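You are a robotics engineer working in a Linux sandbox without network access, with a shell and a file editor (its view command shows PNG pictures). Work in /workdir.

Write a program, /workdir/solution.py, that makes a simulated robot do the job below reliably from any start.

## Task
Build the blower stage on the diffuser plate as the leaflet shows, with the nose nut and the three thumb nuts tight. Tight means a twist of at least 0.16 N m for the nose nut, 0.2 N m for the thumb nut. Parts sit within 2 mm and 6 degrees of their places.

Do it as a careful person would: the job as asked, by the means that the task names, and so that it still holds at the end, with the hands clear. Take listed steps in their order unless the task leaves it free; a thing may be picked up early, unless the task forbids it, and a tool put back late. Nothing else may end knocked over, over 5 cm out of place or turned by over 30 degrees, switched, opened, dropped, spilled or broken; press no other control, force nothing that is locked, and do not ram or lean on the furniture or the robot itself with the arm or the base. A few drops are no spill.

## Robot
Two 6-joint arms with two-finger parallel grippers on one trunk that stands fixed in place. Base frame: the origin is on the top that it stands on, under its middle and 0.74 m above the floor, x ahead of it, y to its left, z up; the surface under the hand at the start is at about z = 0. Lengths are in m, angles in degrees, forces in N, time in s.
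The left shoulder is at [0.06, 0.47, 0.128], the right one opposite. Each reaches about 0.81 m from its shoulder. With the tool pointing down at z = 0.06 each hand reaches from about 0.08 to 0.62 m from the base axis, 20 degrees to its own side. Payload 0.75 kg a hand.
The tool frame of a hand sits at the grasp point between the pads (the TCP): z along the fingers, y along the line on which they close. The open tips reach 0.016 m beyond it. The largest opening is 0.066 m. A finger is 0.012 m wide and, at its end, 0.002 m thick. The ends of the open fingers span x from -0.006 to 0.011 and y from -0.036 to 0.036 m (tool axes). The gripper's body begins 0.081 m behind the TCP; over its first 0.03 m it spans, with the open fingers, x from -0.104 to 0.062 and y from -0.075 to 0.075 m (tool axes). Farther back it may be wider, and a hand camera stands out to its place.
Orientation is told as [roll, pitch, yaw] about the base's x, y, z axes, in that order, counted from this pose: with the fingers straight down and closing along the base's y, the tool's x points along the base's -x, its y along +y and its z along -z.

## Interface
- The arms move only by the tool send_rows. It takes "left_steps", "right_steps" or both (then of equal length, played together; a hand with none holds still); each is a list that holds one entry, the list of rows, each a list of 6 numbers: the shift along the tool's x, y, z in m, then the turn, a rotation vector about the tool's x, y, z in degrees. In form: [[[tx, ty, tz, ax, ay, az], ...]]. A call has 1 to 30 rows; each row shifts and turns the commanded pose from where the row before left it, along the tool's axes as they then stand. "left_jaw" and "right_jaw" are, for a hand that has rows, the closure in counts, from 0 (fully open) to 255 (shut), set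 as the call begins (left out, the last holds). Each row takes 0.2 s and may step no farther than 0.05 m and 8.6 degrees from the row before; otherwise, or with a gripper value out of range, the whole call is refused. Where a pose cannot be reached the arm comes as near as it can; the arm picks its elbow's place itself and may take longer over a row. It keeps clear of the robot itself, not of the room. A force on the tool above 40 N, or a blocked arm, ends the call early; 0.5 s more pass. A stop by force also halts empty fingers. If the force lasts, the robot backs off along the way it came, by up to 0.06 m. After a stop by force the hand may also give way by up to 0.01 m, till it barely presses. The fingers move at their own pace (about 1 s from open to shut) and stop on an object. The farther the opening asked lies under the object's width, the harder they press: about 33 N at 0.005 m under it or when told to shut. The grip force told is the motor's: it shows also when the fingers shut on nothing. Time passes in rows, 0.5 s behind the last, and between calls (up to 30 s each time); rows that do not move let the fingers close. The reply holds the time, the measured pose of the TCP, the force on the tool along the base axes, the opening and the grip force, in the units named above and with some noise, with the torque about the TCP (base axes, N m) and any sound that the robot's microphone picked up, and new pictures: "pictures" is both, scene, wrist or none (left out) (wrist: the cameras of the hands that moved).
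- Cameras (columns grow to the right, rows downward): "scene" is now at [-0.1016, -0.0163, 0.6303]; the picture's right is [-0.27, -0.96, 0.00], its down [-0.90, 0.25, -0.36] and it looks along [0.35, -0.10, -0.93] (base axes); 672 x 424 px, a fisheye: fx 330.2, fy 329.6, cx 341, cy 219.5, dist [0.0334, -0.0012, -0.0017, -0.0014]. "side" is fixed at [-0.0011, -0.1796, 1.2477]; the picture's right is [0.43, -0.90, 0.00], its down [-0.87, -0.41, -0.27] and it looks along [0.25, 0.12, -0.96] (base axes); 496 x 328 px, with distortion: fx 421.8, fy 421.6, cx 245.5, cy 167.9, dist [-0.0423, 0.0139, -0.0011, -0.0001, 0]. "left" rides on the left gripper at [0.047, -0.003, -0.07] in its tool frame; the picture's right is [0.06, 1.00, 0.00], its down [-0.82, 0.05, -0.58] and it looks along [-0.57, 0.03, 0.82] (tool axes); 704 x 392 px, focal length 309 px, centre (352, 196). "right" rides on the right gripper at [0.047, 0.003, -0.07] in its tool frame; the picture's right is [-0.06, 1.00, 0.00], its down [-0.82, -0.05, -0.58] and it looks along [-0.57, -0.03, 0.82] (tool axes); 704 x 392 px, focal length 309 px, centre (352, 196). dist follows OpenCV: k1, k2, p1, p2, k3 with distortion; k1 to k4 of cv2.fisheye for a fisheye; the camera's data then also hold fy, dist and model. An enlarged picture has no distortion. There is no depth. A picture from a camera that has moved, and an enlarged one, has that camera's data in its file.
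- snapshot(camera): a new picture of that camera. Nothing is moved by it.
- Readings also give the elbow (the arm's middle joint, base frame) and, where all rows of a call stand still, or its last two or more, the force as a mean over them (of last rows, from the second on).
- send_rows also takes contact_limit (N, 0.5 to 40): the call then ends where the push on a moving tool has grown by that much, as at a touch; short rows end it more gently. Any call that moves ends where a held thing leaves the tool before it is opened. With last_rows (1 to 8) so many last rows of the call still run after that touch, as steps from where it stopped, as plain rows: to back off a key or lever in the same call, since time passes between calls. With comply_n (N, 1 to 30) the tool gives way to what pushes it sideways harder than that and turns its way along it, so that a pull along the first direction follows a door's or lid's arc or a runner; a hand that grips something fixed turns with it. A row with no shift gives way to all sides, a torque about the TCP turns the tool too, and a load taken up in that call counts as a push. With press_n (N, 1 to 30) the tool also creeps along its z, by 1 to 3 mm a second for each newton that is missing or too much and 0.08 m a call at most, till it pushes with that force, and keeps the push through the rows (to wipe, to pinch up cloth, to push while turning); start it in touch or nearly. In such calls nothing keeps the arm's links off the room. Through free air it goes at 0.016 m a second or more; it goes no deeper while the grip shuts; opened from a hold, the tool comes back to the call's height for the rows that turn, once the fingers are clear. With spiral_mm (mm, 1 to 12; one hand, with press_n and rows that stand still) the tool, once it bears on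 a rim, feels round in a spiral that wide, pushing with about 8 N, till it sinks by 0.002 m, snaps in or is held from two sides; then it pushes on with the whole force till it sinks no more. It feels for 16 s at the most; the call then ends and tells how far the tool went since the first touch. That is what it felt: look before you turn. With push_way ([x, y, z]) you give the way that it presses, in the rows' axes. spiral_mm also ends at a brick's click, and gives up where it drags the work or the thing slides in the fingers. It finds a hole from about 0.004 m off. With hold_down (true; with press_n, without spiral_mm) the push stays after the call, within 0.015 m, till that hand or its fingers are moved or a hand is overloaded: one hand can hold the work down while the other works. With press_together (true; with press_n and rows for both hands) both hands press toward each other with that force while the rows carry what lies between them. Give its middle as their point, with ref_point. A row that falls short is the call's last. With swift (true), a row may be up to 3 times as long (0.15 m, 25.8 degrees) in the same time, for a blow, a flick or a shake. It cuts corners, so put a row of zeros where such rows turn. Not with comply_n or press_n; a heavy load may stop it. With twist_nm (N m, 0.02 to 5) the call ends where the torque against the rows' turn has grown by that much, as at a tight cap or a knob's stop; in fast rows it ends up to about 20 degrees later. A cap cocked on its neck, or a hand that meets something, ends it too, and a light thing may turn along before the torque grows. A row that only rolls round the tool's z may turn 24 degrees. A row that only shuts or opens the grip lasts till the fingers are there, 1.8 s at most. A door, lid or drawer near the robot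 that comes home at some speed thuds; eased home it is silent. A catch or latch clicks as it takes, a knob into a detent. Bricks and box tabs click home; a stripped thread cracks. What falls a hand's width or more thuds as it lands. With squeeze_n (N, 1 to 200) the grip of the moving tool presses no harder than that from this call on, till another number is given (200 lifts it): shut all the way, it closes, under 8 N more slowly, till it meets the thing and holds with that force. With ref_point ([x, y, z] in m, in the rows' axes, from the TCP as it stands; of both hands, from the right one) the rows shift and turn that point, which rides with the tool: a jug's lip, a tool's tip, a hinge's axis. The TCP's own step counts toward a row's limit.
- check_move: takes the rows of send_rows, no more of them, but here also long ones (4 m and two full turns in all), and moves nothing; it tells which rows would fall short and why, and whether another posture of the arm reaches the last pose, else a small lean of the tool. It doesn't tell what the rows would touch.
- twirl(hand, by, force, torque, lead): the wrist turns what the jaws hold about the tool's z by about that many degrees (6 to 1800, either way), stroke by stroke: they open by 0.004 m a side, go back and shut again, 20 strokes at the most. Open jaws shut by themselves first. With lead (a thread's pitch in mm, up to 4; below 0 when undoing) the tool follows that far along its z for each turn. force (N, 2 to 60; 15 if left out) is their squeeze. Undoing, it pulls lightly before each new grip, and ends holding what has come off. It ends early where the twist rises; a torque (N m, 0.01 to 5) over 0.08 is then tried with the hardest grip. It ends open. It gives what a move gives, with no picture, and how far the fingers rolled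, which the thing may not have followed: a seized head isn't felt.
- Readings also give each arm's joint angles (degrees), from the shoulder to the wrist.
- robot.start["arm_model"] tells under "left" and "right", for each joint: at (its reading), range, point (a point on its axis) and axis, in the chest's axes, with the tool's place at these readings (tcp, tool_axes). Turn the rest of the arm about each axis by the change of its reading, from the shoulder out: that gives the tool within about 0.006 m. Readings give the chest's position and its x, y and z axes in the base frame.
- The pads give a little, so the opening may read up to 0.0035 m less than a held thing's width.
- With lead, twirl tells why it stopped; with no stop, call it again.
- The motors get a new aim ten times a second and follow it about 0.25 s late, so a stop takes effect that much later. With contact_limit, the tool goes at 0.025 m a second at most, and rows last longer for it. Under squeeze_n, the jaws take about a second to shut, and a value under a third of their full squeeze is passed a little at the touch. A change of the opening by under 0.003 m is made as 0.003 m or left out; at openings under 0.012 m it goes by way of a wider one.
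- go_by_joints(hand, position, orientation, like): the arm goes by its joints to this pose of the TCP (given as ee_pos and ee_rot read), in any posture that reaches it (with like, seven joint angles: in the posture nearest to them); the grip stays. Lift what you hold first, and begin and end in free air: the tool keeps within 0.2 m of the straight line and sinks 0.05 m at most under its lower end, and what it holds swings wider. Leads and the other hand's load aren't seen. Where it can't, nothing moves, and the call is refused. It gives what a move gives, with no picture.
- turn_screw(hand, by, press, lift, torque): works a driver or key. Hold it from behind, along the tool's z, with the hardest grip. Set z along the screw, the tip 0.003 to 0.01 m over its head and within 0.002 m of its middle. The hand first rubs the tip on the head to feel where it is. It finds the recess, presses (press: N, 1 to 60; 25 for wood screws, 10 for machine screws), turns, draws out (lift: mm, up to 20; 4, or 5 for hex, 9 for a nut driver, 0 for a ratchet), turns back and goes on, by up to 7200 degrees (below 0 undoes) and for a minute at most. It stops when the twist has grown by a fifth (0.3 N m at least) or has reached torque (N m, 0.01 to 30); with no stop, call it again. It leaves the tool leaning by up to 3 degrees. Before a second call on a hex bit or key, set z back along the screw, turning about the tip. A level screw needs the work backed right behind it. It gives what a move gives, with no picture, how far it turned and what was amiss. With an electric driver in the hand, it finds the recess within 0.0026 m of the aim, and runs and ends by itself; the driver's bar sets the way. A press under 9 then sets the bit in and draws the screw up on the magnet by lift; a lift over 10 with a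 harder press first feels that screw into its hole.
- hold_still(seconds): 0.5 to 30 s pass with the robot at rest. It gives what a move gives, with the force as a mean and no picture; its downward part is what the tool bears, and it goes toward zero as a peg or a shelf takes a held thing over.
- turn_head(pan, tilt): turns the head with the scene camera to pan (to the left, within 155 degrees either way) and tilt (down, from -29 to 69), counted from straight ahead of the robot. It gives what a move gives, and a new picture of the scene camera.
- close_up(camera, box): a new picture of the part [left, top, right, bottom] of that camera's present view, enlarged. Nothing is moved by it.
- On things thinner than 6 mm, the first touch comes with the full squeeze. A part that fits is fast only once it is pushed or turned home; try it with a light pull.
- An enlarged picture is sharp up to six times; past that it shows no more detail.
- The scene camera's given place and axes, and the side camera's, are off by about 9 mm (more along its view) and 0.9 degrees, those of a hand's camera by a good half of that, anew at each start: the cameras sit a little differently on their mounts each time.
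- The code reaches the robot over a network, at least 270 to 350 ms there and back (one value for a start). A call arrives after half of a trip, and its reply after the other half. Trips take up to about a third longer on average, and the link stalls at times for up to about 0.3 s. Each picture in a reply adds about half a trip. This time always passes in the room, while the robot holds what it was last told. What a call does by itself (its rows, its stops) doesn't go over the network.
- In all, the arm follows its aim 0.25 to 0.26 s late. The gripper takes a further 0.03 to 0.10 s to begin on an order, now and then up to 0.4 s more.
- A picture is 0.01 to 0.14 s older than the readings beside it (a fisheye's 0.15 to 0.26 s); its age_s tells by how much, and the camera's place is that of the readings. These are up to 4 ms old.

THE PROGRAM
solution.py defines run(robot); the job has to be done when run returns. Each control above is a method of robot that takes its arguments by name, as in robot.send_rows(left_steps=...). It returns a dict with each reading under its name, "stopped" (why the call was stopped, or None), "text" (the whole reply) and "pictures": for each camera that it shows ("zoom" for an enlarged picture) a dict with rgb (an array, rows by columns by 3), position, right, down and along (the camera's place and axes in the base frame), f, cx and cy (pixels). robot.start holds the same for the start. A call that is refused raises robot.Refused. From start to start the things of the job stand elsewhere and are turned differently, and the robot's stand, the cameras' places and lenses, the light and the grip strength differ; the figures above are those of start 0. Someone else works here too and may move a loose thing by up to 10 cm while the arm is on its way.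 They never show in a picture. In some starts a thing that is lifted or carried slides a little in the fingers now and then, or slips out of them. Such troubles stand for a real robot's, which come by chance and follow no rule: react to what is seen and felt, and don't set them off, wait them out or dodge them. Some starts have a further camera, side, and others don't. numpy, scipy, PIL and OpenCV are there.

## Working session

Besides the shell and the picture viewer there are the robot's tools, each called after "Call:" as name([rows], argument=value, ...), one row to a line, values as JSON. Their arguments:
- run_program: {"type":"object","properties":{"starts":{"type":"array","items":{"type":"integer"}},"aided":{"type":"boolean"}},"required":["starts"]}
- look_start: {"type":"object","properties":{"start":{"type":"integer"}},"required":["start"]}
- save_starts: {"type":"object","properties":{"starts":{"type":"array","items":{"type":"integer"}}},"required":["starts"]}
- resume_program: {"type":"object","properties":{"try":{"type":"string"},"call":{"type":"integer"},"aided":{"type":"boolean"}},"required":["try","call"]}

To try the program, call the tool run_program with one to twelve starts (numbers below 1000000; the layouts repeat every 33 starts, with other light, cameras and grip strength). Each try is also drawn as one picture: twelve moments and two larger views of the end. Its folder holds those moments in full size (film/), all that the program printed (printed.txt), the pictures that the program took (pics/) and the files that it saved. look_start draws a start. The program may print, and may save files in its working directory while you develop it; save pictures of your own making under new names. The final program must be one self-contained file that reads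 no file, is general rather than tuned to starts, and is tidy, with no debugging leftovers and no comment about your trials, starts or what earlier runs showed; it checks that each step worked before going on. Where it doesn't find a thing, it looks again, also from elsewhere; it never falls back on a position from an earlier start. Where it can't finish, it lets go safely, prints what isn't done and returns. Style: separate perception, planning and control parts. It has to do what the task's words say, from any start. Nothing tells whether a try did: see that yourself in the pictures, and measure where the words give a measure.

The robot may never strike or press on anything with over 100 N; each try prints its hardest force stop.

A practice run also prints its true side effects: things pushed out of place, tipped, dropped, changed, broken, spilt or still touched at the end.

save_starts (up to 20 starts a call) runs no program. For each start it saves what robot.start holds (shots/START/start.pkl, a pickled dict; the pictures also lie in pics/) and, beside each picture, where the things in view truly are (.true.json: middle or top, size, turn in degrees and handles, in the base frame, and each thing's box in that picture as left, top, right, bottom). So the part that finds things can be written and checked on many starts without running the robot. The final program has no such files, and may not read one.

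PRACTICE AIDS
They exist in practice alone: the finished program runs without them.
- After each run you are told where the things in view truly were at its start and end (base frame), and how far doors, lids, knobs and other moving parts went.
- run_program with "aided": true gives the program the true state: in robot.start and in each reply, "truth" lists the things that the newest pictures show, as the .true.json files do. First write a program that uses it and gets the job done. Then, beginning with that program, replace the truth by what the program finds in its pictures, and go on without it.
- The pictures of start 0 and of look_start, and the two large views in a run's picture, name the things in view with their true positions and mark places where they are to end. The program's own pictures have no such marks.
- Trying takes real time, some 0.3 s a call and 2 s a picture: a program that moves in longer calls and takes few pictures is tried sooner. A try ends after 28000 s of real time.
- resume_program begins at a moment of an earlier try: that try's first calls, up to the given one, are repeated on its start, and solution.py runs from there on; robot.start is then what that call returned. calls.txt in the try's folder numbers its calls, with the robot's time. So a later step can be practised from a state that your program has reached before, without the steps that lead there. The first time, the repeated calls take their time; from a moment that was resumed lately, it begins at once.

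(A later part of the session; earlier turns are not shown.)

```bash
cd /workdir; sed -n 1,300p src/j_job.py
```

```text
# ======================================================================================
# Control: the job.
# ======================================================================================

def is_tight(kind, twists):
    """Whether a nut has borne clearly more than its twist: by much at one reading, or by less at several."""
    return sum(max(0, twist - kind.thread[1] - 0.03) for twist in twists) > 0.11


class Eyes:
    """Takes the pictures, and keeps the map and the arms' models up to date with them."""

    def __init__(self, robot, arms):
        self.robot, self.arms, self.bench = robot, arms, None

    def find_bench(self):
        """Finds the plate, the mat and the leaflet with the head's camera."""
        for attempt, (pan, tilt) in enumerate([(0, 62), (12, 68), (-12, 55), (0, 48), (25, 60), (-25, 66)] * 2):
            picture = self.robot.turn_head(pan=pan, tilt=tilt)["pictures"]["scene"]
            view = View(picture, told_camera(picture))
            plate = search_plate(view, [0.3, 0], 0.25, 18 * DEG)
            middle = np.clip(view.project(raised(plate, PLATE_TOP)[:3, 3]), 80, view.size - 81).astype(int)
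            box = np.r_[middle - 80, middle + 80].tolist()
            picture = self.robot.close_up(camera="scene", box=box)["pictures"]["zoom"]
            close = View(picture, inverse(plate) @ told_camera(picture))
            if fit_camera(close, 16) is None:
                continue
            base = close.camera @ inverse(told_camera(picture))
            view.camera = base @ view.camera
            mat, leaflet = find_mat(view), find_leaflet(view, 0.04 if attempt < 6 else 0.15)
            if mat is not None and leaflet is not None:
                level = inverse(pose(rot_z(-yaw_of(base)), inverse(base)[:3, 3] * [1, 1, 0]))
                self.bench = Bench(level, mat, leaflet)
                return self.bench
        raise Trouble("the plate, the mat or the leaflet was not found")

    def hand_in(self, arm, view, load=None):
        """What the hand and its load cover."""
        tool = arm.model.tool(view.joints)
        return fingers(tool, arm.opening) + (Part(load[0], tool @ load[1]).bodies() if load else [])

    def sight_plate(self, arm, view, load=None):
        """Improves the arm's model by a picture that shows the plate. Tells whether it did."""
        known = len(arm.model.sightings)
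        blockers = self.hand_in(arm, view, load) + [body for part in self.bench.seated for body in part.bodies()]
        if known < 3:
            view.camera = inverse(search_plate(view, [0, 0], 0.05, 10 * DEG)) @ view.camera
        covariance = fit_camera(view, 16 if known < 4 else 11, blockers)
        if covariance is not None:
            arm.model.learn(view.joints, view.camera, covariance)
        view.camera = arm.model.camera(view.joints)
        return covariance is not None

    def close_up(self, arm, corners, margin):
        """An enlarged picture of the part of the hand camera's view that holds these pixels."""
        size = np.array(HAND_CAMERA["rgb"].shape[1::-1])
        low, high = corners.min(0) - margin, corners.max(0) + margin
        half = np.clip(((high - low) / size).max(), 0.2, 1) * size / 2
        middle = np.clip((low + high) / 2, half, size - half)
        return arm.view(np.r_[middle - half, middle + half])

    def close_up_of(self, arm, kind, frame):
        view = View(HAND_CAMERA, arm.model.camera(arm.joints))
        return self.close_up(arm, view.project(transform(frame, kind.shape.hull)), 22)

    def scan(self, arm, view):
        """Enters what a picture shows in the map. Gives a mask of the pixels that are accounted for."""
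        hand = self.hand_in(arm, view)
        doubts, clear = self.bench.update(view, hand)
        for patch in sorted(doubts, key=lambda patch: -patch.detail)[:10]:
            if not self.bench.explains(view, patch):
                self.bench.update(self.close_up(arm, patch.box.reshape(2, 2), 16), hand)
        return clear | self.bench.mask_of_parts(view)

    def confirm(self, arm, view, part):
        """Checks that a part still lies where the map has it, and sharpens its pose."""
        self.scan(arm, view)
        if part not in self.bench.loose:
            raise Trouble(f"the {part.kind.name} is no longer where it was", part.middle)
        shape, round_part = part.kind.shape, holds(part.kind, part.frame)[1] > 3
        hidden = view.covered(self.hand_in(arm, view), 3)
        fit = max((refit_resting(view, shape, part.frame, hidden, span, 0 if round_part else 8 * DEG)
                   for span in (5 * MM, 13 * MM)), key=lambda fit: fit.share)
        if holds(part.kind, part.frame)[1] == 1:
            other = refit_resting(view, shape, swivelled(shape, part.frame, math.pi), hidden, 9 * MM, 8 * DEG)
            if other.share > max(0.4, fit.share + 0.1):
                part.frame = other.frame
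                raise Trouble(f"the {part.kind.name} points the other way")
        if fit.share < 0.3:
            self.bench.loose.remove(part)
            raise Trouble(f"the {part.kind.name} was not made out from close by", part.middle)
        part.frame = pose(part.frame[:3, :3], fit.frame[:3, 3]) if round_part else fit.frame

    def measure_held(self, arm, kind, held):
        """Where the part sits in the hand."""
        view = self.close_up_of(arm, kind, arm.tool @ held)
        tool = arm.model.tool(view.joints)
        fit = fit_held(view, kind, tool, arm.opening, tool @ held)
        if fit.share < 0.25:
            raise Trouble(f"the {kind.name} was not made out in the fingers")
        return inverse(tool) @ fit.frame

    def look_at_seat(self, arm, view, part):
        """How clearly a part shows in its place, as a share of its edges."""
        fit = refit_resting(view, part.kind.showing, part.frame, view.covered(self.hand_in(arm, view), 3), 2 * MM)
        return fit.share * (np.linalg.norm(fit.frame[:3, 3] - part.frame[:3, 3]) < 2 * MM)


class Job:
    """Builds the stage, one move after another."""

    OFFSETS = np.array([(0, 0, 0), (0, 0, 0), (-1, 0, 0), (0.5, 1, 0), (0.5, -1, 0), (0, 0, 0)]) * MM

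    def __init__(self, robot):
        self.arms = {side: Arm(robot, side) for side in ("left", "right")}
        self.eyes = Eyes(robot, self.arms)
        self.bench = self.busy = self.load = self.hint = self.slack = None
        self.shunned, self.searches, self.turns = [], 0, 0

    @property
    def models(self):
        return {side: arm.model for side, arm in self.arms.items()}

    def free_way(self, arm, goal):
        cloud = self.load and transform(self.load[1], np.vstack(self.load[0].shape.tiers))
        return find_path(Relief(self.bench), arm.model, arm.joints, goal, round(arm.opening, 3), cloud)

    def path(self, arm, goal):
        path = self.free_way(arm, goal)
        if path is None:
            raise Trouble(f"no free way was found for the {arm.side} arm")
        return path

    def travel(self, arm, goal, **options):
        arm.follow(self.path(arm, goal), 0.03 if self.load else 0.04, **options)

    def look_from(self, arm, goal):
        self.travel(arm, goal, pictures="wrist")
        return arm.last_view()

    def views(self, side, postures):
        """Takes a picture, with the fingers wide open, from each of these postures that there is a free way to."""
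        for joints in postures:
            arm = self.call(side)
            arm.open_wide()
            if self.free_way(arm, joints) is not None:
                yield self.look_from(arm, joints)

    def call(self, side):
        """Parks the arm that is out, unless it is the one that is called for."""
        if self.busy not in (None, side):
            self.travel(self.arms[self.busy], self.arms[self.busy].parking, rest=0)
        self.busy = side
        return self.arms.get(side)

    # ---- Finding out where things are

    def get_bearings(self):
        for arm in self.arms.values():
            if not any(arm.anchor(arm.parking) for _ in range(3)):
                raise Trouble(f"the {arm.side} arm could not be drawn back")
        self.bench = self.eyes.find_bench()
        for side, arm in self.arms.items():
            arm.model = ArmModel(side, self.bench.base @ arm.shoulder)
            postures = postures_round(Relief(self.bench), arm.model, UP * PLATE_TOP, 12)
            postures[1:7] = sorted(postures[1:7], key=lambda joints: joints[5])
            for view in self.views(side, postures):
                if self.eyes.sight_plate(arm, view) and len(arm.model.sightings) >= 7:
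                    break
            if len(arm.model.sightings) < 4:
                raise Trouble(f"the {side} hand's camera did not make out the plate")
        left, right = (model.base[:3, 3] * [1, 1, 0] for model in self.models.values())
        middle = pose(rot_z(math.atan2(right[0] - left[0], left[1] - right[1])), (left + right) / 2)
        self.bench.base = middle @ pose(None, -self.arms["left"].shoulder[:3, 3] * [1, 0, 0])

    def search(self, kinds, looks):
        """Looks over the mat till there is a part for each free seat of these kinds."""
        survey = None
        for _ in range(looks):
            if not any(self.bench.lacks(kind) for kind in kinds):
                return
            if survey is None:
                survey = Survey(self.bench, self.models, self.hint, 7 * self.searches)
                self.searches += 1
            side, joints = survey.next_look(self.busy)
            for view in self.views(side, [joints]):
                survey.note(view, self.arms[side].tool, self.eyes.scan(self.arms[side], view))

    def find_stray(self, kind):
        """Looks from many sides at the place where a part went astray. Gives the lump that it makes, or None."""
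        relief, looks = Relief(self.bench), []
        place = self.hint * [1, 1, 0] + UP * min(relief.height(self.hint, Relief.WIDE), PLATE_TOP)
        for side in sorted(self.arms, key=lambda side: side != self.busy):
            for view in self.views(side, postures_round(relief, self.models[side], place, 5)):
                looks.append((view, self.eyes.hand_in(self.arms[side], view)))
        cloud = carve(self.bench, relief, kind, place, looks)
        return None if cloud is None else lump_of(kind, filling(kind.shape, fit_stray(self.bench, kind, cloud, looks)))

    # ---- Moving parts

    def pick(self, arm, move):
        part, kind = move.part, move.part.kind

        def stance():
            fit = fit_hand(Relief(self.bench, part), grasp(kind, part.frame, move.spin, move.lean), move.width,
                           () if move.seats else nudges_for(kind, move.width))
            if fit is None:
                raise Trouble(f"there is no room for the fingers at the {kind.name}")
            return raised(fit[0], -DIP * kind.rough), fit[1]

        planned = grasp(kind, part.frame, move.spin, move.lean)
        tool, opening = stance()
        depth = max(body[:, 2].max() for body in part.bodies()) - transform(tool, TIPS)[2]
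        approach = withdrawn(arm.model, arm.reach(tool), depth + 25 * MM)
        arm.jaws(opening)
        if self.bench.room_from_robot(tool, opening) < 40 * MM:
            if not arm.can_follow(self.path(arm, approach) + [arm.reach(raised(tool, -2 * MM))]):
                self.shunned.append((arm.side, planned, np.inf))
                return
        self.shunned.append((arm.side, planned, 3.0))
        view = self.look_from(arm, approach)
        if not kind.rough:
            self.eyes.confirm(arm, view, part)
        tool, narrower = stance()
        arm.affirm()
        if narrower < opening:
            arm.jaws(narrower)
        for _ in range(3):
            arm.slide(raised(tool, 4 * MM), rest=0)
            arm.line_up(np.eye(4), tool, 1 * MM)
            miss = arm.sink(np.eye(4), tool[2, 3], 1.2 * MM, 4) - tool[2, 3]
            if miss > 3 * MM + DIP * kind.rough:
                raise Trouble(f"a finger landed on something at the {kind.name}")
            if miss > -2.5 * MM:
                break
        arm.jaws(0)
        if not (2.5 * MM if kind.rough else move.width - 5 * MM) < arm.opening < move.width + 2.5 * MM:
            raise Trouble(f"the fingers missed the {kind.name}", part.middle)
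        if kind.rough and arm.holds_fast():
            raise Trouble(f"the fingers took hold of something fixed beside the {kind.name}", part.middle)
        held = inverse(arm.tool) @ part.frame
        held[1, 3] -= transform(held, UP * kind.tips)[1] - 0.3 * MM
        self.bench.loose.remove(part)
        self.load = kind, held
        self.shunned.pop()
        arm.follow([above(arm.model, arm.joints, 25 * MM)], 0.015, rest=0)

    def let_go(self, arm, width, **options):
        """Opens the fingers a little, with the arm at rest, and draws them back."""
        self.load = None
        fit = fit_hand(Relief(self.bench), arm.tool, width)
        arm.jaws(fit[1] if fit else width + 8 * MM)
        arm.follow([withdrawn(arm.model, arm.joints, 45 * MM)], 0.015, **options)

    def set_down(self, arm, goal, tool):
        """Sets the part in the hand down on the mat, with the hand in the attitude of a given pose."""
        kind, held = self.load
        middle = UP * kind.shape.height / 2
        tool = shifted(tool, transform(goal, middle) - transform(tool @ held, middle))
        tool = raised(tool, -transform(tool @ held, kind.shape.hull)[:, 2].min())
        self.travel(arm, backed(arm.model, arm.reach(tool), 15 * MM), rest=0)
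        arm.affirm()
        arm.sink(np.eye(4), tool[2, 3] - 2 * MM, 1 * MM, 3)
        part = Part(kind, kind.at_rest(arm.tool @ held))
        self.let_go(arm, arm.opening + 2 * MM, rest=0)
        if kind.rough:
            self.hint = part.middle
        else:
            self.bench.enter(part)

    def unload(self, arm):
        """Sets the part in the hand down wherever that is easiest."""
        goal, tool = Planner(self.bench, self.models, self.shunned).unloading(arm.side, *self.load)
        self.shunned.append((arm.side, tool, 20.0))
        self.set_down(arm, goal, tool)
        self.shunned.pop()

    def retrieve(self, lump):
        """Brings a lump onto the mat."""
        self.hint = lump.middle
        self.bench.loose.append(lump)
        try:
            if move := Planner(self.bench, self.models, self.shunned).retrieval(lump):
                self.pick(self.call(move.side), move)
        finally:
            self.bench.loose = [part for part in self.bench.loose if part is not lump]
        if self.load:
            self.unload(self.arms[self.busy])

    def hover(self, arm, seat):
        """The posture that holds the part in line with its seat, above the first rim that it has to pass."""
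        kind, held = self.load
        return backed(arm.model, arm.reach(raised(seat, kind.entries[0] - seat[2, 3]) @ inverse(held)), 19 * MM)

    def back_off(self, arm):
        kind, held = self.load
        arm.follow([backed(arm.model, arm.joints, kind.entries[0] + 17 * MM - (arm.tool @ held)[2, 3])], rest=1)
```

```bash
cd /workdir; sed -n 301,600p src/j_job.py
```

```text
    def pass_rim(self, arm, seat, top, offset):
        """Feeds the part in the hand past a rim at some height, feeling round if it lands on it. Tells if it is in."""
        kind, held = self.load
        depth = min(top - seat[2, 3] - kind.travel, 5.5 * MM)
        aim = shifted(seat, offset + UP * (top - seat[2, 3] - MM))
        arm.affirm()
        arm.sink(held, top + 6 * MM, 1.5 * MM, 3)
        arm.line_up(held, shifted(aim, -OUTWARD_CREEP * heading(bearing(arm.model, aim[:3, 3]))), 0.45 * MM)
        landed = arm.sink(held, top - 5.5 * MM, 1.5 * MM, 3) > top - 0.7 * depth
        if landed:
            arm.spiral(held, aim)
            arm.sink(held, top - 6.5 * MM, 1.5 * MM, 4)
        if kind is not VANE and (landed or depth < 5 * MM):
            self.load = kind, self.eyes.measure_held(arm, kind, held)
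        frame = arm.tool @ self.load[1]
        highest = frame[2, 3] + 0.6 * kind.shape.radius * math.sin(tilt_of(inverse(seat) @ frame))
        return highest < top - 0.55 * depth and np.linalg.norm(frame[:2, 3] - seat[:2, 3]) < 2.8 * MM

    def enter(self, arm, seat):
        """Brings the part in the hand onto whatever it has to slide over or into."""
        kind, relief = self.load[0], Relief(self.bench)
        for offset in self.OFFSETS:
            self.load = kind, self.eyes.measure_held(arm, *self.load)
            if not relief.admits(raised(seat @ inverse(self.load[1]), 4 * MM), round(arm.opening, 3), Relief.TIGHT):
                raise Trouble(f"the {kind.name} has shifted too far in the fingers")
            if abs(self.hover(arm, seat) - arm.joints).max() > 2 * DEG:
                arm.follow([self.hover(arm, seat)], rest=0)
            if all(self.pass_rim(arm, seat, top, offset) for top in kind.entries):
                return
            self.back_off(arm)
        raise Trouble(f"the {kind.name} did not go in")

    def lower(self, arm, seat):
        """Lowers a part that has entered onto its seat, by short stages. Where it binds, the hand eases off."""
        kind, held = self.load
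        for _ in range(14):
            left = (arm.tool @ held)[2, 3] - seat[2, 3]
            if left < 9 * MM:
                break
            goal = raised(seat, max(left - 13 * MM, 4 * MM))
            arm.slide(goal @ inverse(held), 4.5 * MM, rest=0)
            if (arm.tool @ held)[2, 3] > goal[2, 3] + 8 * MM:
                arm.slide(raised(seat, left + 3 * MM) @ inverse(held), 4.5 * MM, rest=0)
                arm.line_up(held, raised(seat, (arm.tool @ held)[2, 3] - seat[2, 3]), 0.45 * MM)
                arm.sink(held, goal[2, 3], 1.5 * MM, 5)
        if arm.sink(held, seat[2, 3] - 3 * MM, 1 * MM, 4) > seat[2, 3] + 3 * MM:
            raise Trouble(f"the {kind.name} stuck on its way down")

    def insert(self, arm, seat):
        (kind, held), part = self.load, Part(self.load[0], seat)
        if kind.thread:
            attitude = stance_at(arm.model, kind, seat[:3, 3])[:3, :3]
            seat = pose(attitude @ rot_z(yaw_of(held)) @ np.diag([1, -1, -1]), seat[:3, 3])
        self.eyes.sight_plate(arm, self.look_from(arm, self.hover(arm, seat)), self.load)
        if kind.thread:
            self.start_thread(arm, seat, part)
            self.screw(arm)
        else:
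            self.enter(arm, seat)
            self.lower(arm, seat)
            self.bench.seated.append(part)
            self.leave(arm, part)

    def leave(self, arm, part):
        """Lets go of a part and checks that it stays in its seat. One that doesn't is looked for there first."""
        self.let_go(arm, part.kind.width, pictures="wrist")
        enough = 0.48 if part.kind in (VANE, SEAL) else 0.25
        if self.eyes.look_at_seat(arm, arm.last_view(), part) < enough and not self.inspect(arm, part, enough):
            self.bench.seated.remove(part)
            self.bench.tumbled.add(part.kind)
            if not part.kind.thread:
                self.bench.enter(Part(part.kind, raised(part.frame, 2 * MM)))
            raise Trouble(f"the {part.kind.name} is not in its seat", part.middle)

    def inspect(self, arm, part, enough):
        """Looks at a part's place from other sides. Tells whether the part shows well enough from one of them."""
        relief = Relief(self.bench)
        for turn, lean in ((0, 0), (70, 0), (-70, 0), (0, -25), (130, 0)):
            joints = looking_at(arm.model, part.middle, 0.19, turn * DEG, lean * DEG, -0.2)
            if joints is not None and in_free_air(relief, arm.model, joints, 0.025) and self.free_way(arm, joints):
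                self.travel(arm, joints)
                if self.eyes.look_at_seat(arm, self.eyes.close_up_of(arm, part.kind, part.frame), part) >= enough:
                    return True
        return False

    # ---- Nuts

    def start_thread(self, arm, seat, nut):
        """Presses the nut in the hand onto its thread and gives it the first stroke, till it has caught."""
        kind, start = nut.kind, seat[2, 3] + nut.kind.travel
        for _ in range(4):
            self.enter(arm, seat)
            if arm.sink(self.load[1], start - 4 * MM, 0, 5) < start + 5 * MM:
                load, self.load = self.load, None
                self.slack, self.turns = nut, THREAD_TURNS - STROKE / math.pi
                self.bench.seated.append(nut)
                arm.roll(0, STROKE)
                if arm.holds_fast():
                    return
                self.bench.seated.remove(nut)
                self.load, self.slack = load, None
                arm.roll(0, -STROKE)
            self.back_off(arm)
        raise Trouble(f"the {kind.name} did not catch its thread")

    def on_thread(self):
        """The nut that is not tight yet, where it stands now."""
        return Part(self.slack.kind, raised(self.slack.frame, self.turns * self.slack.kind.thread[0]))

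    def regrip(self, arm, kind, place):
        """Opens the fingers, winds the hand back, and brings it round a nut with its axis on the nut's."""
        stance, held = stance_at(arm.model, kind, place), coaxial(kind)

        def astray():
            sunk = (arm.tool @ held)[2, 3] < place[2] - 2.5 * MM
            return sunk or arm.tool[:3, 2] @ stance[:3, 2] < math.cos(2.5 * DEG)

        arm.roll(kind.width + 9 * MM, -STROKE)
        for _ in range(3):
            if astray():
                over = backed(arm.model, arm.reach(stance), 8 * MM)
                arm.follow([above(arm.model, arm.joints, 10 * MM), over], rest=0)
                arm.affirm()
            arm.sink(held, place[2], 1.2 * MM, 3)
            frame = arm.tool @ held
            arm.line_up(held, pose(frame[:3, :3], [*place[:2], frame[2, 3]]), 0.6 * MM)
            if not astray() and (arm.tool @ held)[2, 3] < place[2] + 3 * MM:
                return

    def feel_round(self, arm, kind, place, twists):
        """Turns a nut by short steps and notes the twist after each, till it is tight or the fingers creep off it."""
        while arm.joints[5] < STROKE - 16 * DEG and not is_tight(kind, twists):
            bearing_on = sum(twist > 0.09 for twist in twists[-6:]) > 0
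            arm.roll(0, arm.joints[5] + (6 if bearing_on else 16) * DEG)
            twists.append(arm.twist)
            if not -0.5 * MM < transform(inverse(arm.tool), place)[0] < 6 * MM:
                return

    def screw(self, arm):
        """Runs the nut that has caught down its thread by whole strokes, and feels its way through the last turn."""
        nut, kind, twists = self.slack, self.slack.kind, []
        for _ in range(12):
            place = self.on_thread().frame[:3, 3]
            self.regrip(arm, kind, place)
            if self.turns > STROKE / math.pi + 0.5:
                self.turns -= STROKE / math.pi
                arm.roll(0, STROKE)
            else:
                self.feel_round(arm, kind, place, twists)
                self.turns = max(0, self.turns - (arm.joints[5] + STROKE) / (2 * math.pi))
            if abs(arm.opening - kind.width) > 4 * MM:
                raise Trouble(f"the fingers came off the {kind.name}")
            if is_tight(kind, twists):
                self.slack = None
                return self.leave(arm, nut)
        raise Trouble(f"the {kind.name} did not get tight")

    def screw_on(self, arm):
        """Goes back to the nut that is not tight yet, if it is still on its thread."""
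        nut = self.on_thread()
        if not self.inspect(arm, nut, 0.25):
            self.bench.seated.remove(self.slack)
            self.bench.tumbled.add(nut.kind)
            self.slack = None
            raise Trouble(f"the {nut.kind.name} has come off its thread", nut.middle)
        stance = arm.reach(stance_at(arm.model, nut.kind, nut.frame[:3, 3]))
        arm.jaws(nut.kind.width + 12 * MM)
        self.travel(arm, backed(arm.model, stance, 8 * MM), rest=0)
        arm.affirm()
        self.screw(arm)

    # ---- The course of the work

    def carry_out(self, move):
        arm = self.call(move.side)
        self.pick(arm, move)
        if self.load is None:
            return
        self.shunned.append((arm.side, move.put, 4.0))
        if move.seats:
            self.insert(arm, move.goal)
        else:
            if not move.part.upright:
                self.load = self.load[0], self.eyes.measure_held(arm, *self.load)
            self.set_down(arm, move.goal, move.put)
        self.shunned.pop()

    def recover(self, trouble):
        """Gets the hand clear after a trouble, with nothing in it. What can't be lifted is let go the next time."""
        arm = self.arms[self.busy]
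        self.hint = self.hint if trouble.place is None else trouble.place
        if self.load:
            arm.jaws(0)
        if self.load and arm.opening < 2.5 * MM:
            self.bench.tumbled.add(self.load[0])
            self.load, self.hint = None, arm.tool[:3, 3]
        if self.load:
            load, self.load = self.load, None
            arm.follow([above(arm.model, arm.joints, 25 * MM)], 0.015, rest=0)
            self.load = load
            self.unload(arm)
        elif Relief(self.bench).gap(transform(arm.tool, finger_cloud(round(arm.opening, 3))), Relief.WIDE) < 20 * MM:
            self.let_go(arm, max(arm.opening, self.slack.kind.width if self.slack else 0) + 2 * MM, rest=0)

    def track_down(self, kind):
        """Looks for a part near the place where it went astray: on the mat, and then on whatever else is there."""
        for _ in range(4):
            self.search([kind], 8)
            if not self.bench.lacks(kind) or not (lump := self.find_stray(kind)):
                break
            self.retrieve(lump)
        self.hint = None

    def next_move(self, kind):
        """Plans a move, after a look round if a part has gone astray. The search is widened before it is given up."""
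        if self.hint is not None:
            self.track_down(kind)
        for looks in (0, 40, 40):
            self.search([kind], looks)
            if move := Planner(self.bench, self.models, self.shunned).plan(kind):
                return move
            self.bench.tumbled.add(kind)
            self.bench.loose = [part for part in self.bench.loose if part.kind is not kind]
        return None

    def fit_all(self, kind):
        """Fills the seats of a kind, and gets over the troubles on the way."""
        trouble, patience = None, 8 + 2 * len(kind.seats)
        for _ in range(10 + 12 * len(kind.seats)):
            try:
                if trouble:
                    self.recover(trouble)
                    trouble = None
                if not self.searches:
                    self.search(KINDS, 40)
                if self.slack:
                    self.screw_on(self.arms[self.busy])
                if not self.bench.free_seats(kind):
                    return
                if not (move := self.next_move(kind)):
                    break
                self.carry_out(move)
            except Trouble as error:
                trouble, patience = error, patience - 1
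                if patience < 0:
                    raise
        raise Trouble(f"no {kind.name} was found that can be brought to its seat")

    def build(self):
        self.get_bearings()
        for kind in KINDS:
            self.fit_all(kind)

    def clear_away(self):
        """Sets down whatever is held, and parks the arm that is out."""
        trouble = Trouble("the work is over")
        for _ in range(4):
            try:
                if self.busy:
                    self.recover(trouble)
                self.call(None)
                return
            except Exception as error:
                trouble = Trouble(str(error))
        print(f"The {self.busy} arm was not parked: {trouble}.")

    def left_to_do(self):
        counts = [(len(self.bench.free_seats(kind) if self.bench else kind.seats), kind.name) for kind in KINDS]
        return ([f"fit {count} x {name}" for count, name in counts if count]
                + ([f"tighten the last {self.slack.kind.name}"] if self.slack else []))


def run(robot):
    job = Job(robot)
    try:
        job.build()
    except Exception as error:
        print(f"The work was stopped: {error}.")
    job.clear_away()
    missing = job.left_to_do()
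    print(f"Still to be done: {', '.join(missing)}." if missing else "The stage is built and its nuts are tight.")
```

```bash
cd /workdir; cat dev/kept.py; cat dev/wrap.py; cat dev/devlib.py | head -120; cat dev/m_w.py dev/m_f.py dev/faults.py
```

```text
import sys,glob,pickle
for f in sorted(glob.glob('/workdir/src/*.py')): exec(compile(open(f).read(),f,'exec'))
sys.path.insert(0,'/workdir'); from mont import montage
np.set_printoptions(precision=3, suppress=True, linewidth=200)
def kept(run):
    K=pickle.load(open(glob.glob(f'/workdir/runs/{run}/kept.pkl')[0] if '/' not in run else run+'/kept.pkl','rb'))
    for k in K:
        if 'rgb' in k and k['rgb'].ndim<3: k['rgb']=cv2.imdecode(k['rgb'],1)
    return K
def viewof(k):
    v=View(k,k['camera'].copy()); v.joints=k.get('joints'); return v
def bgr(k): return np.ascontiguousarray((k['rgb'] if isinstance(k,dict) else k.rgb.astype(np.uint8))[:,:,::-1])
def dots(im,uv,col=(0,0,255),r=1.0):
    for u in np.asarray(uv).reshape(-1,2):
        if abs(u).max()<5000: cv2.circle(im,(int(u[0]*16),int(u[1]*16)),int(16*r),col,-1,cv2.LINE_AA,4)
    return im
def sheet(ims,cols,scale=1.0,out='/workdir/v/a.png'):
    h=max(i.shape[0] for i in ims); w=max(i.shape[1] for i in ims); rows=-(-len(ims)//cols)
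    S=np.zeros((rows*h,cols*w,3),np.uint8)
    for n,i in enumerate(ims): S[n//cols*h:n//cols*h+i.shape[0],n%cols*w:n%cols*w+i.shape[1]]=i
    cv2.imwrite(out,cv2.resize(S,None,fx=scale,fy=scale,interpolation=cv2.INTER_AREA if scale<1 else cv2.INTER_CUBIC))
def tagim(im,t): cv2.putText(im,str(t),(3,14),0,.5,(0,255,255),1,cv2.LINE_AA); return im
def overlay(v,kind,T,im=None,hidden=None,col=(0,0,255)):
    im=bgr(v) if im is None else im
    P,W=free_edges(v,kind.shape,T,hidden); return dots(im,v.project(transform(T,P)),col,.8)
KN={k.name:k for k in KINDS}
def runlog(run): return pickle.load(open(glob.glob(f'/workdir/runs/{run}/log.pkl')[0],'rb'))
def told(r,h): return pose(Rotation.from_euler('xyz',r[h+'_ee_rot'],degrees=True).as_matrix()@FINGERS_DOWN,np.array(r[h+'_ee_pos'])-[0.06,.47 if h=='left' else -.47,.128])
def replay(run,h):
    aim=None; out=[]
    for i,(n,k,r) in enumerate(runlog(run)):
        if n=='go_by_joints' and k['hand']==h: aim=told({h+'_ee_pos':k['position'],h+'_ee_rot':k['orientation']},h)
        if n=='send_rows' and h+'_steps' in k:
            for row in k[h+'_steps'][0]: aim=nudged(aim,np.r_[row[:3],np.radians(row[3:])])
            out.append((i,r['clock'],len(k[h+'_steps'][0]),backward(aim),backward(told(r,h)),r))
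    return out
def survey(run):
    """views with final calibration"""
    K=kept(run); M={}
    for k in K:
        if k['tag']=='model':
            m=ArmModel(k['side'],k['rough']); m._adopt(k['unknowns']); M[k['side']]=m; B=Bench(k['base'],find_mat(viewof(K[0])),k['leaflet'])
    B.base=pose(rot_z(math.atan2(*(M['left'].base-M['right'].base)[:2,3]*[-1,1])),(M['left'].base+M['right'].base)[:3,3]*[.5,.5,0])@pose(None,[-.06,0,0])
    V=[]
    for k in K:
        if k['tag'] in('plate','survey'):
            v=viewof(k); v.camera=M[k['side']].camera(k['joints']); v.tool=M[k['side']].tool(k['joints']); v.k=k; v.model=M[k['side']]; V.append(v)
    return B,M,V
def states(run): return pickle.load(open(glob.glob(f'/workdir/runs/{run}/states.pkl')[0],'rb'))
def benchof(S):
    B=Bench(S['base'],S['mat'],S['leaflet']); B.loose,B.seated=([Part(KINDS[k],f) for k,f,d in S[n]] for n in('loose','seated')); M={}
    for s,A in S['arms'].items(): M[s]=ArmModel(s,A['rough']); M[s]._adopt(A['unknowns']); M[s].sightings=A['sightings']
    return B,M
def show(K,idx,cols=3,scale=.75):
    ims=[]
    for i in idx:
        v=viewof(K[i]); im=bgr(v)
        for tag,k,f,sh in K[i].get('fits',[])[-1:]: overlay(v,KINDS[k],f,im)
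        ims.append(tagim(im,f"{i} {[(t,KINDS[k].name[-6:],round(sh,2)) for t,k,f,sh in K[i].get('fits',[])]}"))
    sheet(ims,cols,scale)

# ---- dev logging wrappers
import time as _time
LINES = []
def say(*a):
    LINES.append(f"{ROBOT.clock():6.0f} #{len(ROBOT.log) - 1} " + ' '.join(str(x) for x in a))
def rel(A, B): return (step_between(A, B) / ([MM] * 3 + [DEG] * 3)).round(1)
def _clock(s):
    for n, k, r in reversed(s.log):
        if isinstance(r, dict) and 'clock' in r: return r['clock']
Log.clock = _clock
def hook(cls, name, after=None, before=None):
    f = getattr(cls, name)
    def g(*a, **k):
        if before: before(*a, **k)
        r = f(*a, **k)
        if after: after(r, *a, **k)
        return r
    setattr(cls, name, g)
def ghook(name, after):
    f = globals()[name]
    def g(*a, **k):
        r = f(*a, **k); after(r, *a, **k); return r
    globals()[name] = g
def pstate(parts): return [(KINDS.index(p.kind), p.frame.copy(), 0) for p in parts if p.kind in KINDS]
def kidx(k): return [x.name for x in KINDS].index(k.name)
def state(j):
    return dict(base=j.bench.base, mat=j.bench.mat, leaflet=j.bench.leaflet, loose=pstate(j.bench.loose), seated=pstate(j.bench.seated), busy=j.busy,
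                load=j.load and (kidx(j.load[0]), j.load[1]), call=len(ROBOT.log) - 1,
                arms={s: dict(rough=a.model.rough_base, unknowns=a.model.unknowns, sightings=list(a.model.sightings), mounts=list(a.mounts), aim=a.aim, shoulder=a.shoulder) for s, a in j.arms.items()})
STATES = []
def checkpoint(j, tag): STATES.append((tag, state(j)))
def _kv(v, arm, picture):
    keep('view', v, side=arm.side, opening=arm.opening, call=len(ROBOT.log) - 1, tool=arm.model.tool(v.joints), state=len(STATES), loose=pstate(JOB.bench.loose), load=JOB.load and (kidx(JOB.load[0]), JOB.load[1])); v.k = KEPT[-1]
hook(Arm, '_view', _kv)
def _fit(tag):
    def f(r, view, kind, *a, **k):
        if hasattr(view, 'k'): view.k.setdefault('fits', []).append((tag, [i for i, x in enumerate(KINDS) if kind in (x, x.shape, x.showing)][0], r.frame, r.share))
        LAST[tag] = r
    return f
LAST = {}
ghook('refit_resting', _fit('rest')); ghook('fit_held', _fit('held'))
ghook('identify', lambda r, view, patch, hidden, t: say('  id', patch.colour, f'{patch.detail:.1f}', (patch.spot[:2] / MM).round(), r and (r.kind.name, round(tilt_of(r.frame) / DEG)), 'v', len(KEPT) - 1))
hook(Eyes, 'sight_plate', lambda r, e, arm, view, load=None: load and say('  sight', r, r and rel(arm.model.sightings[-1][1], LAST['c0'])[:3], r and rel(arm.model.sightings[-1][1], view.camera)[:3]), lambda e, arm, view, load=None: LAST.update(c0=view.camera))
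hook(Eyes, 'confirm', lambda r, e, arm, view, part: say('  confirm', [round(float(f[3]), 2) for f in view.k['fits'][-3:]], rel(LAST['p0'], part.frame), 'v', len(KEPT) - 1), lambda e, arm, view, part: LAST.update(p0=part.frame))
hook(Eyes, 'measure_held', lambda r, e, arm, kind, held: say('  held', round(LAST['held'].share, 2), rel(held, r), 'v', len(KEPT) - 1))
hook(Eyes, 'look_at_seat', lambda r, e, arm, view, part: say('  seated', round(r, 2), rel(part.frame, LAST['rest'].frame), 'v', len(KEPT) - 1))
hook(Job, 'regrip', None, lambda j, arm, kind, place: LAST.update(goal=pose(None, place)))
def _co(j, m):
    checkpoint(j, m.part.kind.name); say('MOVE', len(STATES) - 1, m.part.kind.name, m.side, 'lean', round(m.lean / DEG), 'spin', round(m.spin / DEG), 'w', round(m.width / MM), 'from', (m.part.frame[:2, 3] / MM).round(), 'to', (m.goal[:3, 3] / MM).round(), 'cost', round(m.cost, 1))
hook(Job, 'carry_out', None, _co)
hook(Arm, 'spiral', lambda r, arm, held, goal: say('  spiral', rel(LAST['goal'], arm.tool @ held)))
hook(Job, 'pass_rim', lambda r, j, arm, *a: r or say('  NOT IN', rel(LAST['goal'], arm.tool @ j.load[1])), lambda j, arm, seat, top, offset: LAST.update(goal=raised(seat, top - seat[2, 3])))
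def _sink(r, arm, held, height, slack, force):
    if height < LAST.get('goal', np.eye(4))[2, 3] and JOB.load: say('  sink', LAST['s0'][:3], '->', rel(LAST['goal'], arm.tool @ held), 'aim', round((height - LAST['goal'][2, 3]) / MM, 1))
hook(Arm, 'sink', _sink, lambda arm, held, *a: LAST.update(s0=rel(LAST.get('goal', np.eye(4)), arm.tool @ held)))
hook(Job, 'pick', lambda r, j, arm, m: say('  picked', j.load and round(arm.opening / MM, 1), j.load and round(j.load[1][2, 3] / MM - 15.5, 1), 'elbow', round(arm.joints[2] / DEG)))
hook(Job, 'search', lambda r, j, kinds, n: n and say('searched', n, [len(j.bench.loose_ones(k)) for k in KINDS]), lambda j, kinds, n: n and checkpoint(j, 'search'))
def _tr(j, t):
    if 'work is over' in str(t): return
    say('TROUBLE', t); print(LINES[-1][:130]); LAST['n'] = LAST.get('n', 0) + 1
    if LAST['n'] > globals().get('MAXTR', 99): raise SystemError('dev abort')
hook(Job, 'recover', None, _tr)
def dump():
    ROBOT.save(); pickle.dump(STATES, open('states.pkl', 'wb')); open('lines.txt', 'w').write('\n'.join(LINES) + '\n')
    for k in KEPT: k['rgb'] = cv2.imencode('.jpg', k['rgb'], [cv2.IMWRITE_JPEG_QUALITY, 97, cv2.IMWRITE_JPEG_SAMPLING_FACTOR, cv2.IMWRITE_JPEG_SAMPLING_FACTOR_444])[1]
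    save_kept()
def restore(robot, S):
    r = robot.hold_still(seconds=0.5); robot.start = dict(r, pictures={}, arm_model={s: dict(point=[0, a['shoulder'][:3, 3] - r['chest position']]) for s, a in S['arms'].items()})
    j = Job(robot); j.bench = j.eyes.bench = Bench(S['base'], S['mat'], S['leaflet']); j.busy = S['busy']; j.load = S['load'] and (KINDS[S['load'][0]], S['load'][1])
    j.bench.loose, j.bench.seated = ([Part(KINDS[k], f) for k, f, d in S[n]] for n in ('loose', 'seated'))
    for s, a in j.arms.items():
        A = S['arms'][s]; a.model = ArmModel(s, A['rough']); a.model._adopt(A['unknowns']); a.model.sightings = A['sightings']; a.mounts = A['mounts']; a.aim = A['aim']
    return j
final_run = run
def run(robot):
    global ROBOT, JOB
    ROBOT = Log(robot); t0 = _time.time()
    try:
        JOB = restore(ROBOT, RESUME) if 'RESUME' in globals() else Job(ROBOT)
        main(JOB)
    except Exception:
        import traceback; say(traceback.format_exc()); print(traceback.format_exc()[-600:])
    finally:
        print('clock', ROBOT.clock(), 'calls', len(ROBOT.log), 'pics', len(KEPT), 'real', round(_time.time() - t0), 'cpu', round(_time.process_time()), 'seated', JOB.bench and len(JOB.bench.seated)); dump()
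def _roll(r, arm, opening, angle, *a, **k):
    rp = arm.reply; s = arm.side; p = transform(inverse(arm.tool), [*LAST['goal'][:2, 3], arm.tool[2, 3] - .015]) / MM
    snd = [l for l in rp['text'].split('\n') if not l.startswith(('left', 'right', 'chest', 'head', 'clock'))]
    t = f"{arm.joints[5] / DEG:.0f}:{arm.twist:.2f}:{p[0]:.1f}" + (str(snd) if snd else '')
    if opening == 0 and LINES[-1].startswith('r') : LINES[-1] += ' ' + t
    elif opening == 0: LINES.append(f"r {rp['clock']:.0f} #{len(ROBOT.log) - 1} z{arm.tool[2, 3] / MM - 15.5:.1f} y{p[1]:.1f} tilt{180 - tilt_of(arm.tool) / DEG:.1f} el{arm.joints[2] / DEG:.0f} op{arm.opening / MM:.1f} {rp[s + '_grasp_force']}N " + t)
    else: LINES[-1] = ' ' + LINES[-1]
hook(Arm, 'roll', _roll)
hook(Arm, 'holds_fast', lambda r, a: say('  fast', r, [round(x[2][a.side + '_ee_pos'][2] / MM, 1) for x in ROBOT.log[-4:]]))
def _lump(r, j, kind):
    say('LUMP', kind.name, 'hint', (j.hint / MM).round(), r and ((r.frame[:3, 3] / MM).round(), 'yaw', round(yaw_of(r.frame) / DEG), 'size', (np.ptp(r.kind.shape.hull, axis=0) / MM).round(), 'tips', round(r.kind.tips / MM, 1)), 'v', LAST['v0'], len(KEPT), 'state', LAST['st'])
def _lump0(j, kind): checkpoint(j, 'stray'); STATES[-1][1].update(hint=j.hint, kind=KINDS.index(kind), v0=len(KEPT)); LAST.update(v0=len(KEPT), st=len(STATES) - 1)
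hook(Job, 'find_stray', _lump, _lump0)
hook(Planner, 'retrieval', lambda m, p, part: say('RETRIEVAL', m and (m.side, 'lean', round(m.lean / DEG), 'spin', round(m.spin / DEG), 'w', round(m.width / MM), 'cost', round(m.cost, 1))))

import pickle
np.set_printoptions(precision=3, suppress=True, linewidth=200)
class Log:
    def __init__(s, robot):
        s.r = robot; s.start = robot.start; s.Refused = robot.Refused; s.log = [('start', {}, s.strip(robot.start))]
    def strip(s, r):
        d = dict(r); d['pictures'] = {c: {k: v for k, v in p.items() if k != 'rgb'} for c, p in r.get('pictures', {}).items()}
        return d
    def __getattr__(s, name):
        def f(**k):
            r = getattr(s.r, name)(**k)
            s.log.append((name, k, s.strip(r)))
            return r
        return f
    def save(s): pickle.dump(s.log, open('log.pkl', 'wb'))
KEPT = []
def keep(tag, view, **more):
    KEPT.append(dict(tag=tag, rgb=view.rgb.astype(np.uint8), camera=view.camera, f=view.focal[0], fy=view.focal[1], cx=view.centre[0] + .5, cy=view.centre[1] + .5,
                     dist=view.fisheye, model=None if view.fisheye is None else 'fisheye', joints=getattr(view, 'joints', None), **more))
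def save_kept(): pickle.dump(KEPT, open('kept.pkl', 'wb'))
MAXTR = 12
def main(j):
    try: j.build()
    except Trouble as t: say('GIVEN UP', t); print(LINES[-1][:150])
    j.clear_away(); print(j.left_to_do())
MODE = 'AB'[int(RNG.random() < .45)]
PLATE_DROPS = {VANE: (3, 6, 9, 12)} if MODE == 'A' else {SPACER: (2,), THUMB_NUT: (2,)}
MAT_DROPS = {} if MODE == 'A' else {k: (1,) for k in KINDS}
ONLY_DROP = ()
LIMIT = {} if MODE == 'A' else {THUMB_NUT: 2}
DO = [VANE] if MODE == 'A' else KINDS[1:]

# ---- dev fault injection
COUNT = {}
RNG = np.random.default_rng(int(_time.time() * 1e3) % 2**31)
_insert0 = Job.insert
def _insert(j, arm, seat):
    kind = j.load[0]; n = COUNT[kind] = COUNT.get(kind, 0) + 1
    if n not in PLATE_DROPS.get(kind, ()): return _insert0(j, arm, seat)
    path = j.path(arm, j.hover(arm, seat)); k = len(path) - 2
    a = path[k - 1] if k > 0 else arm.joints
    ways = [q for q in between(a, path[k], .005) if np.linalg.norm(arm.model.tool(q)[:2, 3]) < .09] or [path[k]]
    arm.follow(path[:k] + [ways[RNG.integers(len(ways))]], .03, rest=0)
    say('DROP', kind.name, ((arm.tool @ j.load[1])[:3, 3] / MM).round()); arm.jaws(arm.opening + 8 * MM)
    if kind in ONLY_DROP: LAST['stop'] = kind
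    raise Trouble('dev drop on plate')
Job.insert = _insert
PICKS = {}
_pick0 = Job.pick
def _pick(j, arm, move):
    _pick0(j, arm, move)
    if not j.load or j.load[0].rough: return
    kind = j.load[0]; n = PICKS[kind] = PICKS.get(kind, 0) + 1
    if n not in MAT_DROPS.get(kind, ()): return
    arm.follow([above(arm.model, arm.joints, RNG.uniform(.02, .075))], rest=0)
    say('DROP', kind.name, ((arm.tool @ j.load[1])[:3, 3] / MM).round()); arm.jaws(min(arm.opening + 8 * MM, FULL_OPENING))
    raise Trouble('dev drop on mat')
Job.pick = _pick
def _tr2(j, t):
    if 'work is over' not in str(t): say('TROUBLE', t)
_carry0 = Job.carry_out
class Enough(BaseException): pass
def _carry(j, m):
    if LAST.get('stop') is m.part.kind and not j.bench.lacks(m.part.kind): LAST['stop'] = None; raise Enough()
    if len(j.bench.free_seats(m.part.kind)) <= len(m.part.kind.seats) - LIMIT.get(m.part.kind, 99) and not j.bench.lacks(m.part.kind): raise Enough()
    _carry0(j, m)
Job.carry_out = _carry
_search0 = Job.search
def _search(j, kinds, looks):
    if looks == 40 and len(kinds) == 1 and j.bench.lacks(kinds[0]): raise Enough()
    _search0(j, kinds, looks)
Job.search = _search
print_ = print
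def print(*a):
    if 'TROUBLE' not in str(a[0]): print_(*a)
def main(j):
    j.get_bearings(); j.search(KINDS, 40); print('MODE', MODE)
    for kind in DO:
        try: j.fit_all(kind); r = 'done'
        except Enough: r = 'enough'
        except Trouble as t: r = 'GIVEN UP ' + str(t); j.recover(t)
        j.hint = None; say('KIND', kind.name, r, 'lacks', j.bench.lacks(kind)); print(LINES[-1][:110])
    j.clear_away()
```

```bash
cd /workdir; ls runs/041_start14 | head; tail -30 runs/041_start14/lines.txt | cut -c1-260; echo; tail -30 runs/041_start21/lines.txt | cut -c1-260
```

```text
calls.txt
film
film.png
kept.pkl
lines.txt
log.pkl
pics
printed.txt
solution.py
states.pkl
  1682 #530   picked 37.0 5.0 elbow 80
  1682 #531   held 0.95 [-0.2  0.8 -0.1 -1.1 -0.3 -1.4] v 217
  1694 #535   sink [-161.  -225.9  -13.9] -> [-163.4 -223.6  -26.7  -74.7  117.5   30.9] aim -28.7
  1697 #537 MOVE 25 diffuser vane right lean 0 spin 270 w 38 from [ 147. -260.] to [-32. -51.  44.] cost 0.6
  1702 #539   confirm [0.87, 0.87, 0.59] [-0.2 -0.3 -0.2 -0.1 -0.  -1. ] v 218
  1712 #547   picked 36.9 9.7 elbow 107
  1719 #548   sight True [-0.1 -0.2 -0.1] [-0.  -0.1 -0. ]
  1719 #549   held 0.98 [-0.4 -0.   0.4 -0.1 -0.3  0.2] v 220
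  1729 #557   sink [-1.   0.5  5.7] -> [ 0.2 -0.4 -5.5 -0.4 -0.4  0.5] aim -5.5
  1730 #558   sink [ 0.2 -0.4 -5.5] -> [ 0.2 -0.3 -5.7 -0.4 -0.5  0.5] aim -9.0
  1734 #560   seated 0.62 [-0.1 -0.4 -0.1 -0.  -0.   0.4] v 221
  1734 #560 MOVE 26 diffuser vane right lean 0 spin 0 w 38 from [  52. -174.] to [ 178. -302.    4.] cost 20.8
  1747 #562   confirm [0.8, 0.8, 0.39] [-0.3 -0.  -1.  -0.  -0.2  0. ] v 222
  1756 #569   picked 37.0 -2.4 elbow 112
  1756 #570   held 0.94 [-0.2 -0.1  0.1  0.1  0.1  0. ] v 223
  1765 #573   sink [328.5  89.4 -20.7] -> [ 328.1   86.5  -32.6   30.7 -177.3   -0. ] aim -34.8
  1768 #575 MOVE 27 diffuser vane right lean 33 spin 0 w 38 from [ 176. -303.] to [-181.  194.    0.] cost 12.6
  1778 #577   confirm [0.83, 0.83, 0.54] [ 0.2  0.4 -0.1  0.   0.1 -0. ] v 224
  1787 #584   picked 37.0 5.3 elbow 86
  1787 #585   held 0.94 [ 0.1  0.2  0.4 -0.9 -0.1  0.2] v 225
  1808 #593   sink [-280.9  -23.2  -12.8] -> [-279.7  -23.8  -26.7  148.3   47.   -61.7] aim -29.4
  1811 #595 MOVE 28 diffuser vane left lean 0 spin 90 w 38 from [-178.  196.] to [-58. -18.  44.] cost 3.0
  1826 #599   confirm [0.79, 0.78, 0.52] [-0.2 -0.6 -0.2  0.1 -0.   0.1] v 226
  1834 #605   picked 36.9 9.0 elbow 121
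  1839 #606   sight True [ 0.   0.1 -0.2] [ 0.1  0.  -0.2]
  1839 #607   held 0.86 [ 0.4 -0.4  0.3 -0.3 -0.6 -0.2] v 228
  1845 #612   sink [0.9 0.2 6.7] -> [-0.7 -0.3 -5.9 -0.5 -0.7 -0.3] aim -5.5
  1848 #614   sink [-0.7 -0.3 -5.9] -> [-0.6 -0.3 -5.9 -0.4 -0.7 -0.3] aim -9.0
  1852 #616   seated 0.82 [-0.  -0.4  0.1 -0.1 -0.  -0. ] v 229
  1852 #616 KIND diffuser vane enough lacks True

   629 #303   sink [197.4 -63.4 -13.6] -> [196.5 -65.9 -26.2  41.6 129.9 -17. ] aim -28.3
   632 #305 MOVE 20 diffuser vane right lean 12 spin 90 w 38 from [ 162. -208.] to [-32. -51.  44.] cost 0.7
   642 #308   confirm [0.75, 0.74, 0.34] [ 0.3 -0.3  0.1 -0.1  0.  -1.1] v 78
   650 #314   picked 36.9 9.5 elbow 98
   656 #315   sight True [0.1 0.2 0. ] [ 0.1  0.1 -0. ]
   656 #316   held 0.99 [ 0.2  0.4 -2.1  0.6 -0.2  0.5] v 80
   664 #323   sink [-0.3  1.3  6.5] -> [ 0.5  1.1  0.2  1.1 -0.2  0.4] aim -5.5
   671 #324   spiral [ 0.3 -0.7 -5.9  0.1 -0.6  0.6]
   671 #324   sink [ 0.3 -0.7 -5.9] -> [ 0.3 -0.7 -5.9  0.1 -0.6  0.6] aim -6.5
   672 #325   sink [ 0.3 -0.7 -5.9] -> [ 0.2 -0.6 -5.8  0.1 -0.6  0.6] aim -9.0
   676 #327   seated 0.73 [-0.2 -0.2 -0.  -0.  -0.   0.8] v 81
   676 #327 MOVE 21 diffuser vane left lean 22 spin 180 w 38 from [ -3. 139.] to [131. 286.   4.] cost 51.7
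   696 #331   confirm [0.95, 0.95, 0.66] [-0.  -0.2 -0.   0.  -0.1  0. ] v 82
   705 #338   picked 36.9 -3.1 elbow 114
   705 #339   held 0.94 [ 0.2 -0.2  0.3 -0.1  1.1 -0.2] v 83
   726 #344   sink [-237.5  293.5  -20.6] -> [-239.6  291.8  -32.8  168.3  -37.1   33. ] aim -35.3
   730 #346 MOVE 22 diffuser vane left lean 33 spin 0 w 38 from [131. 287.] to [160. 346.   0.] cost 14.7
   750 #349   confirm [0.88, 0.86, 0.61] [-0.   0.3  0.6 -0.  -0.2  0. ] v 84
   758 #355   picked 36.9 5.1 elbow 79
   758 #356   held 0.86 [ 0.1  1.4 -0.3  0.6 -1.3 -1.9] v 85
   766 #359   sink [-281.8  350.8  -12.7] -> [-284.   348.4  -25.7   64.2  122.5  -25.8] aim -28.2
   769 #361 MOVE 23 diffuser vane left lean 0 spin 90 w 38 from [161. 350.] to [13. 59. 44.] cost 3.0
   779 #364   confirm [0.9, 0.9, 0.38] [-0.6 -3.7  0.  -0.1 -0.  -3.2] v 86
   787 #370   picked 36.9 9.5 elbow 103
   799 #372   sight True [ 0.  -0.   0.2] [-0.  -0.   0.1]
   799 #373   held 0.95 [-0.   0.6 -0.1 -0.2 -0.1 -0.3] v 88
   805 #377   sink [-0.1  0.5  5.2] -> [ 0.2 -0.8 -5.2 -0.6 -0.4 -0.2] aim -5.5
   808 #380   sink [ 0.2 -0.8 -5.2] -> [-0.3 -0.9 -5.8 -0.6 -0.6 -0.2] aim -9.0
   812 #382   seated 0.84 [-0.  -0.3  0.2 -0.1  0.  -0.1] v 89
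   812 #382 KIND diffuser vane enough lacks True
```

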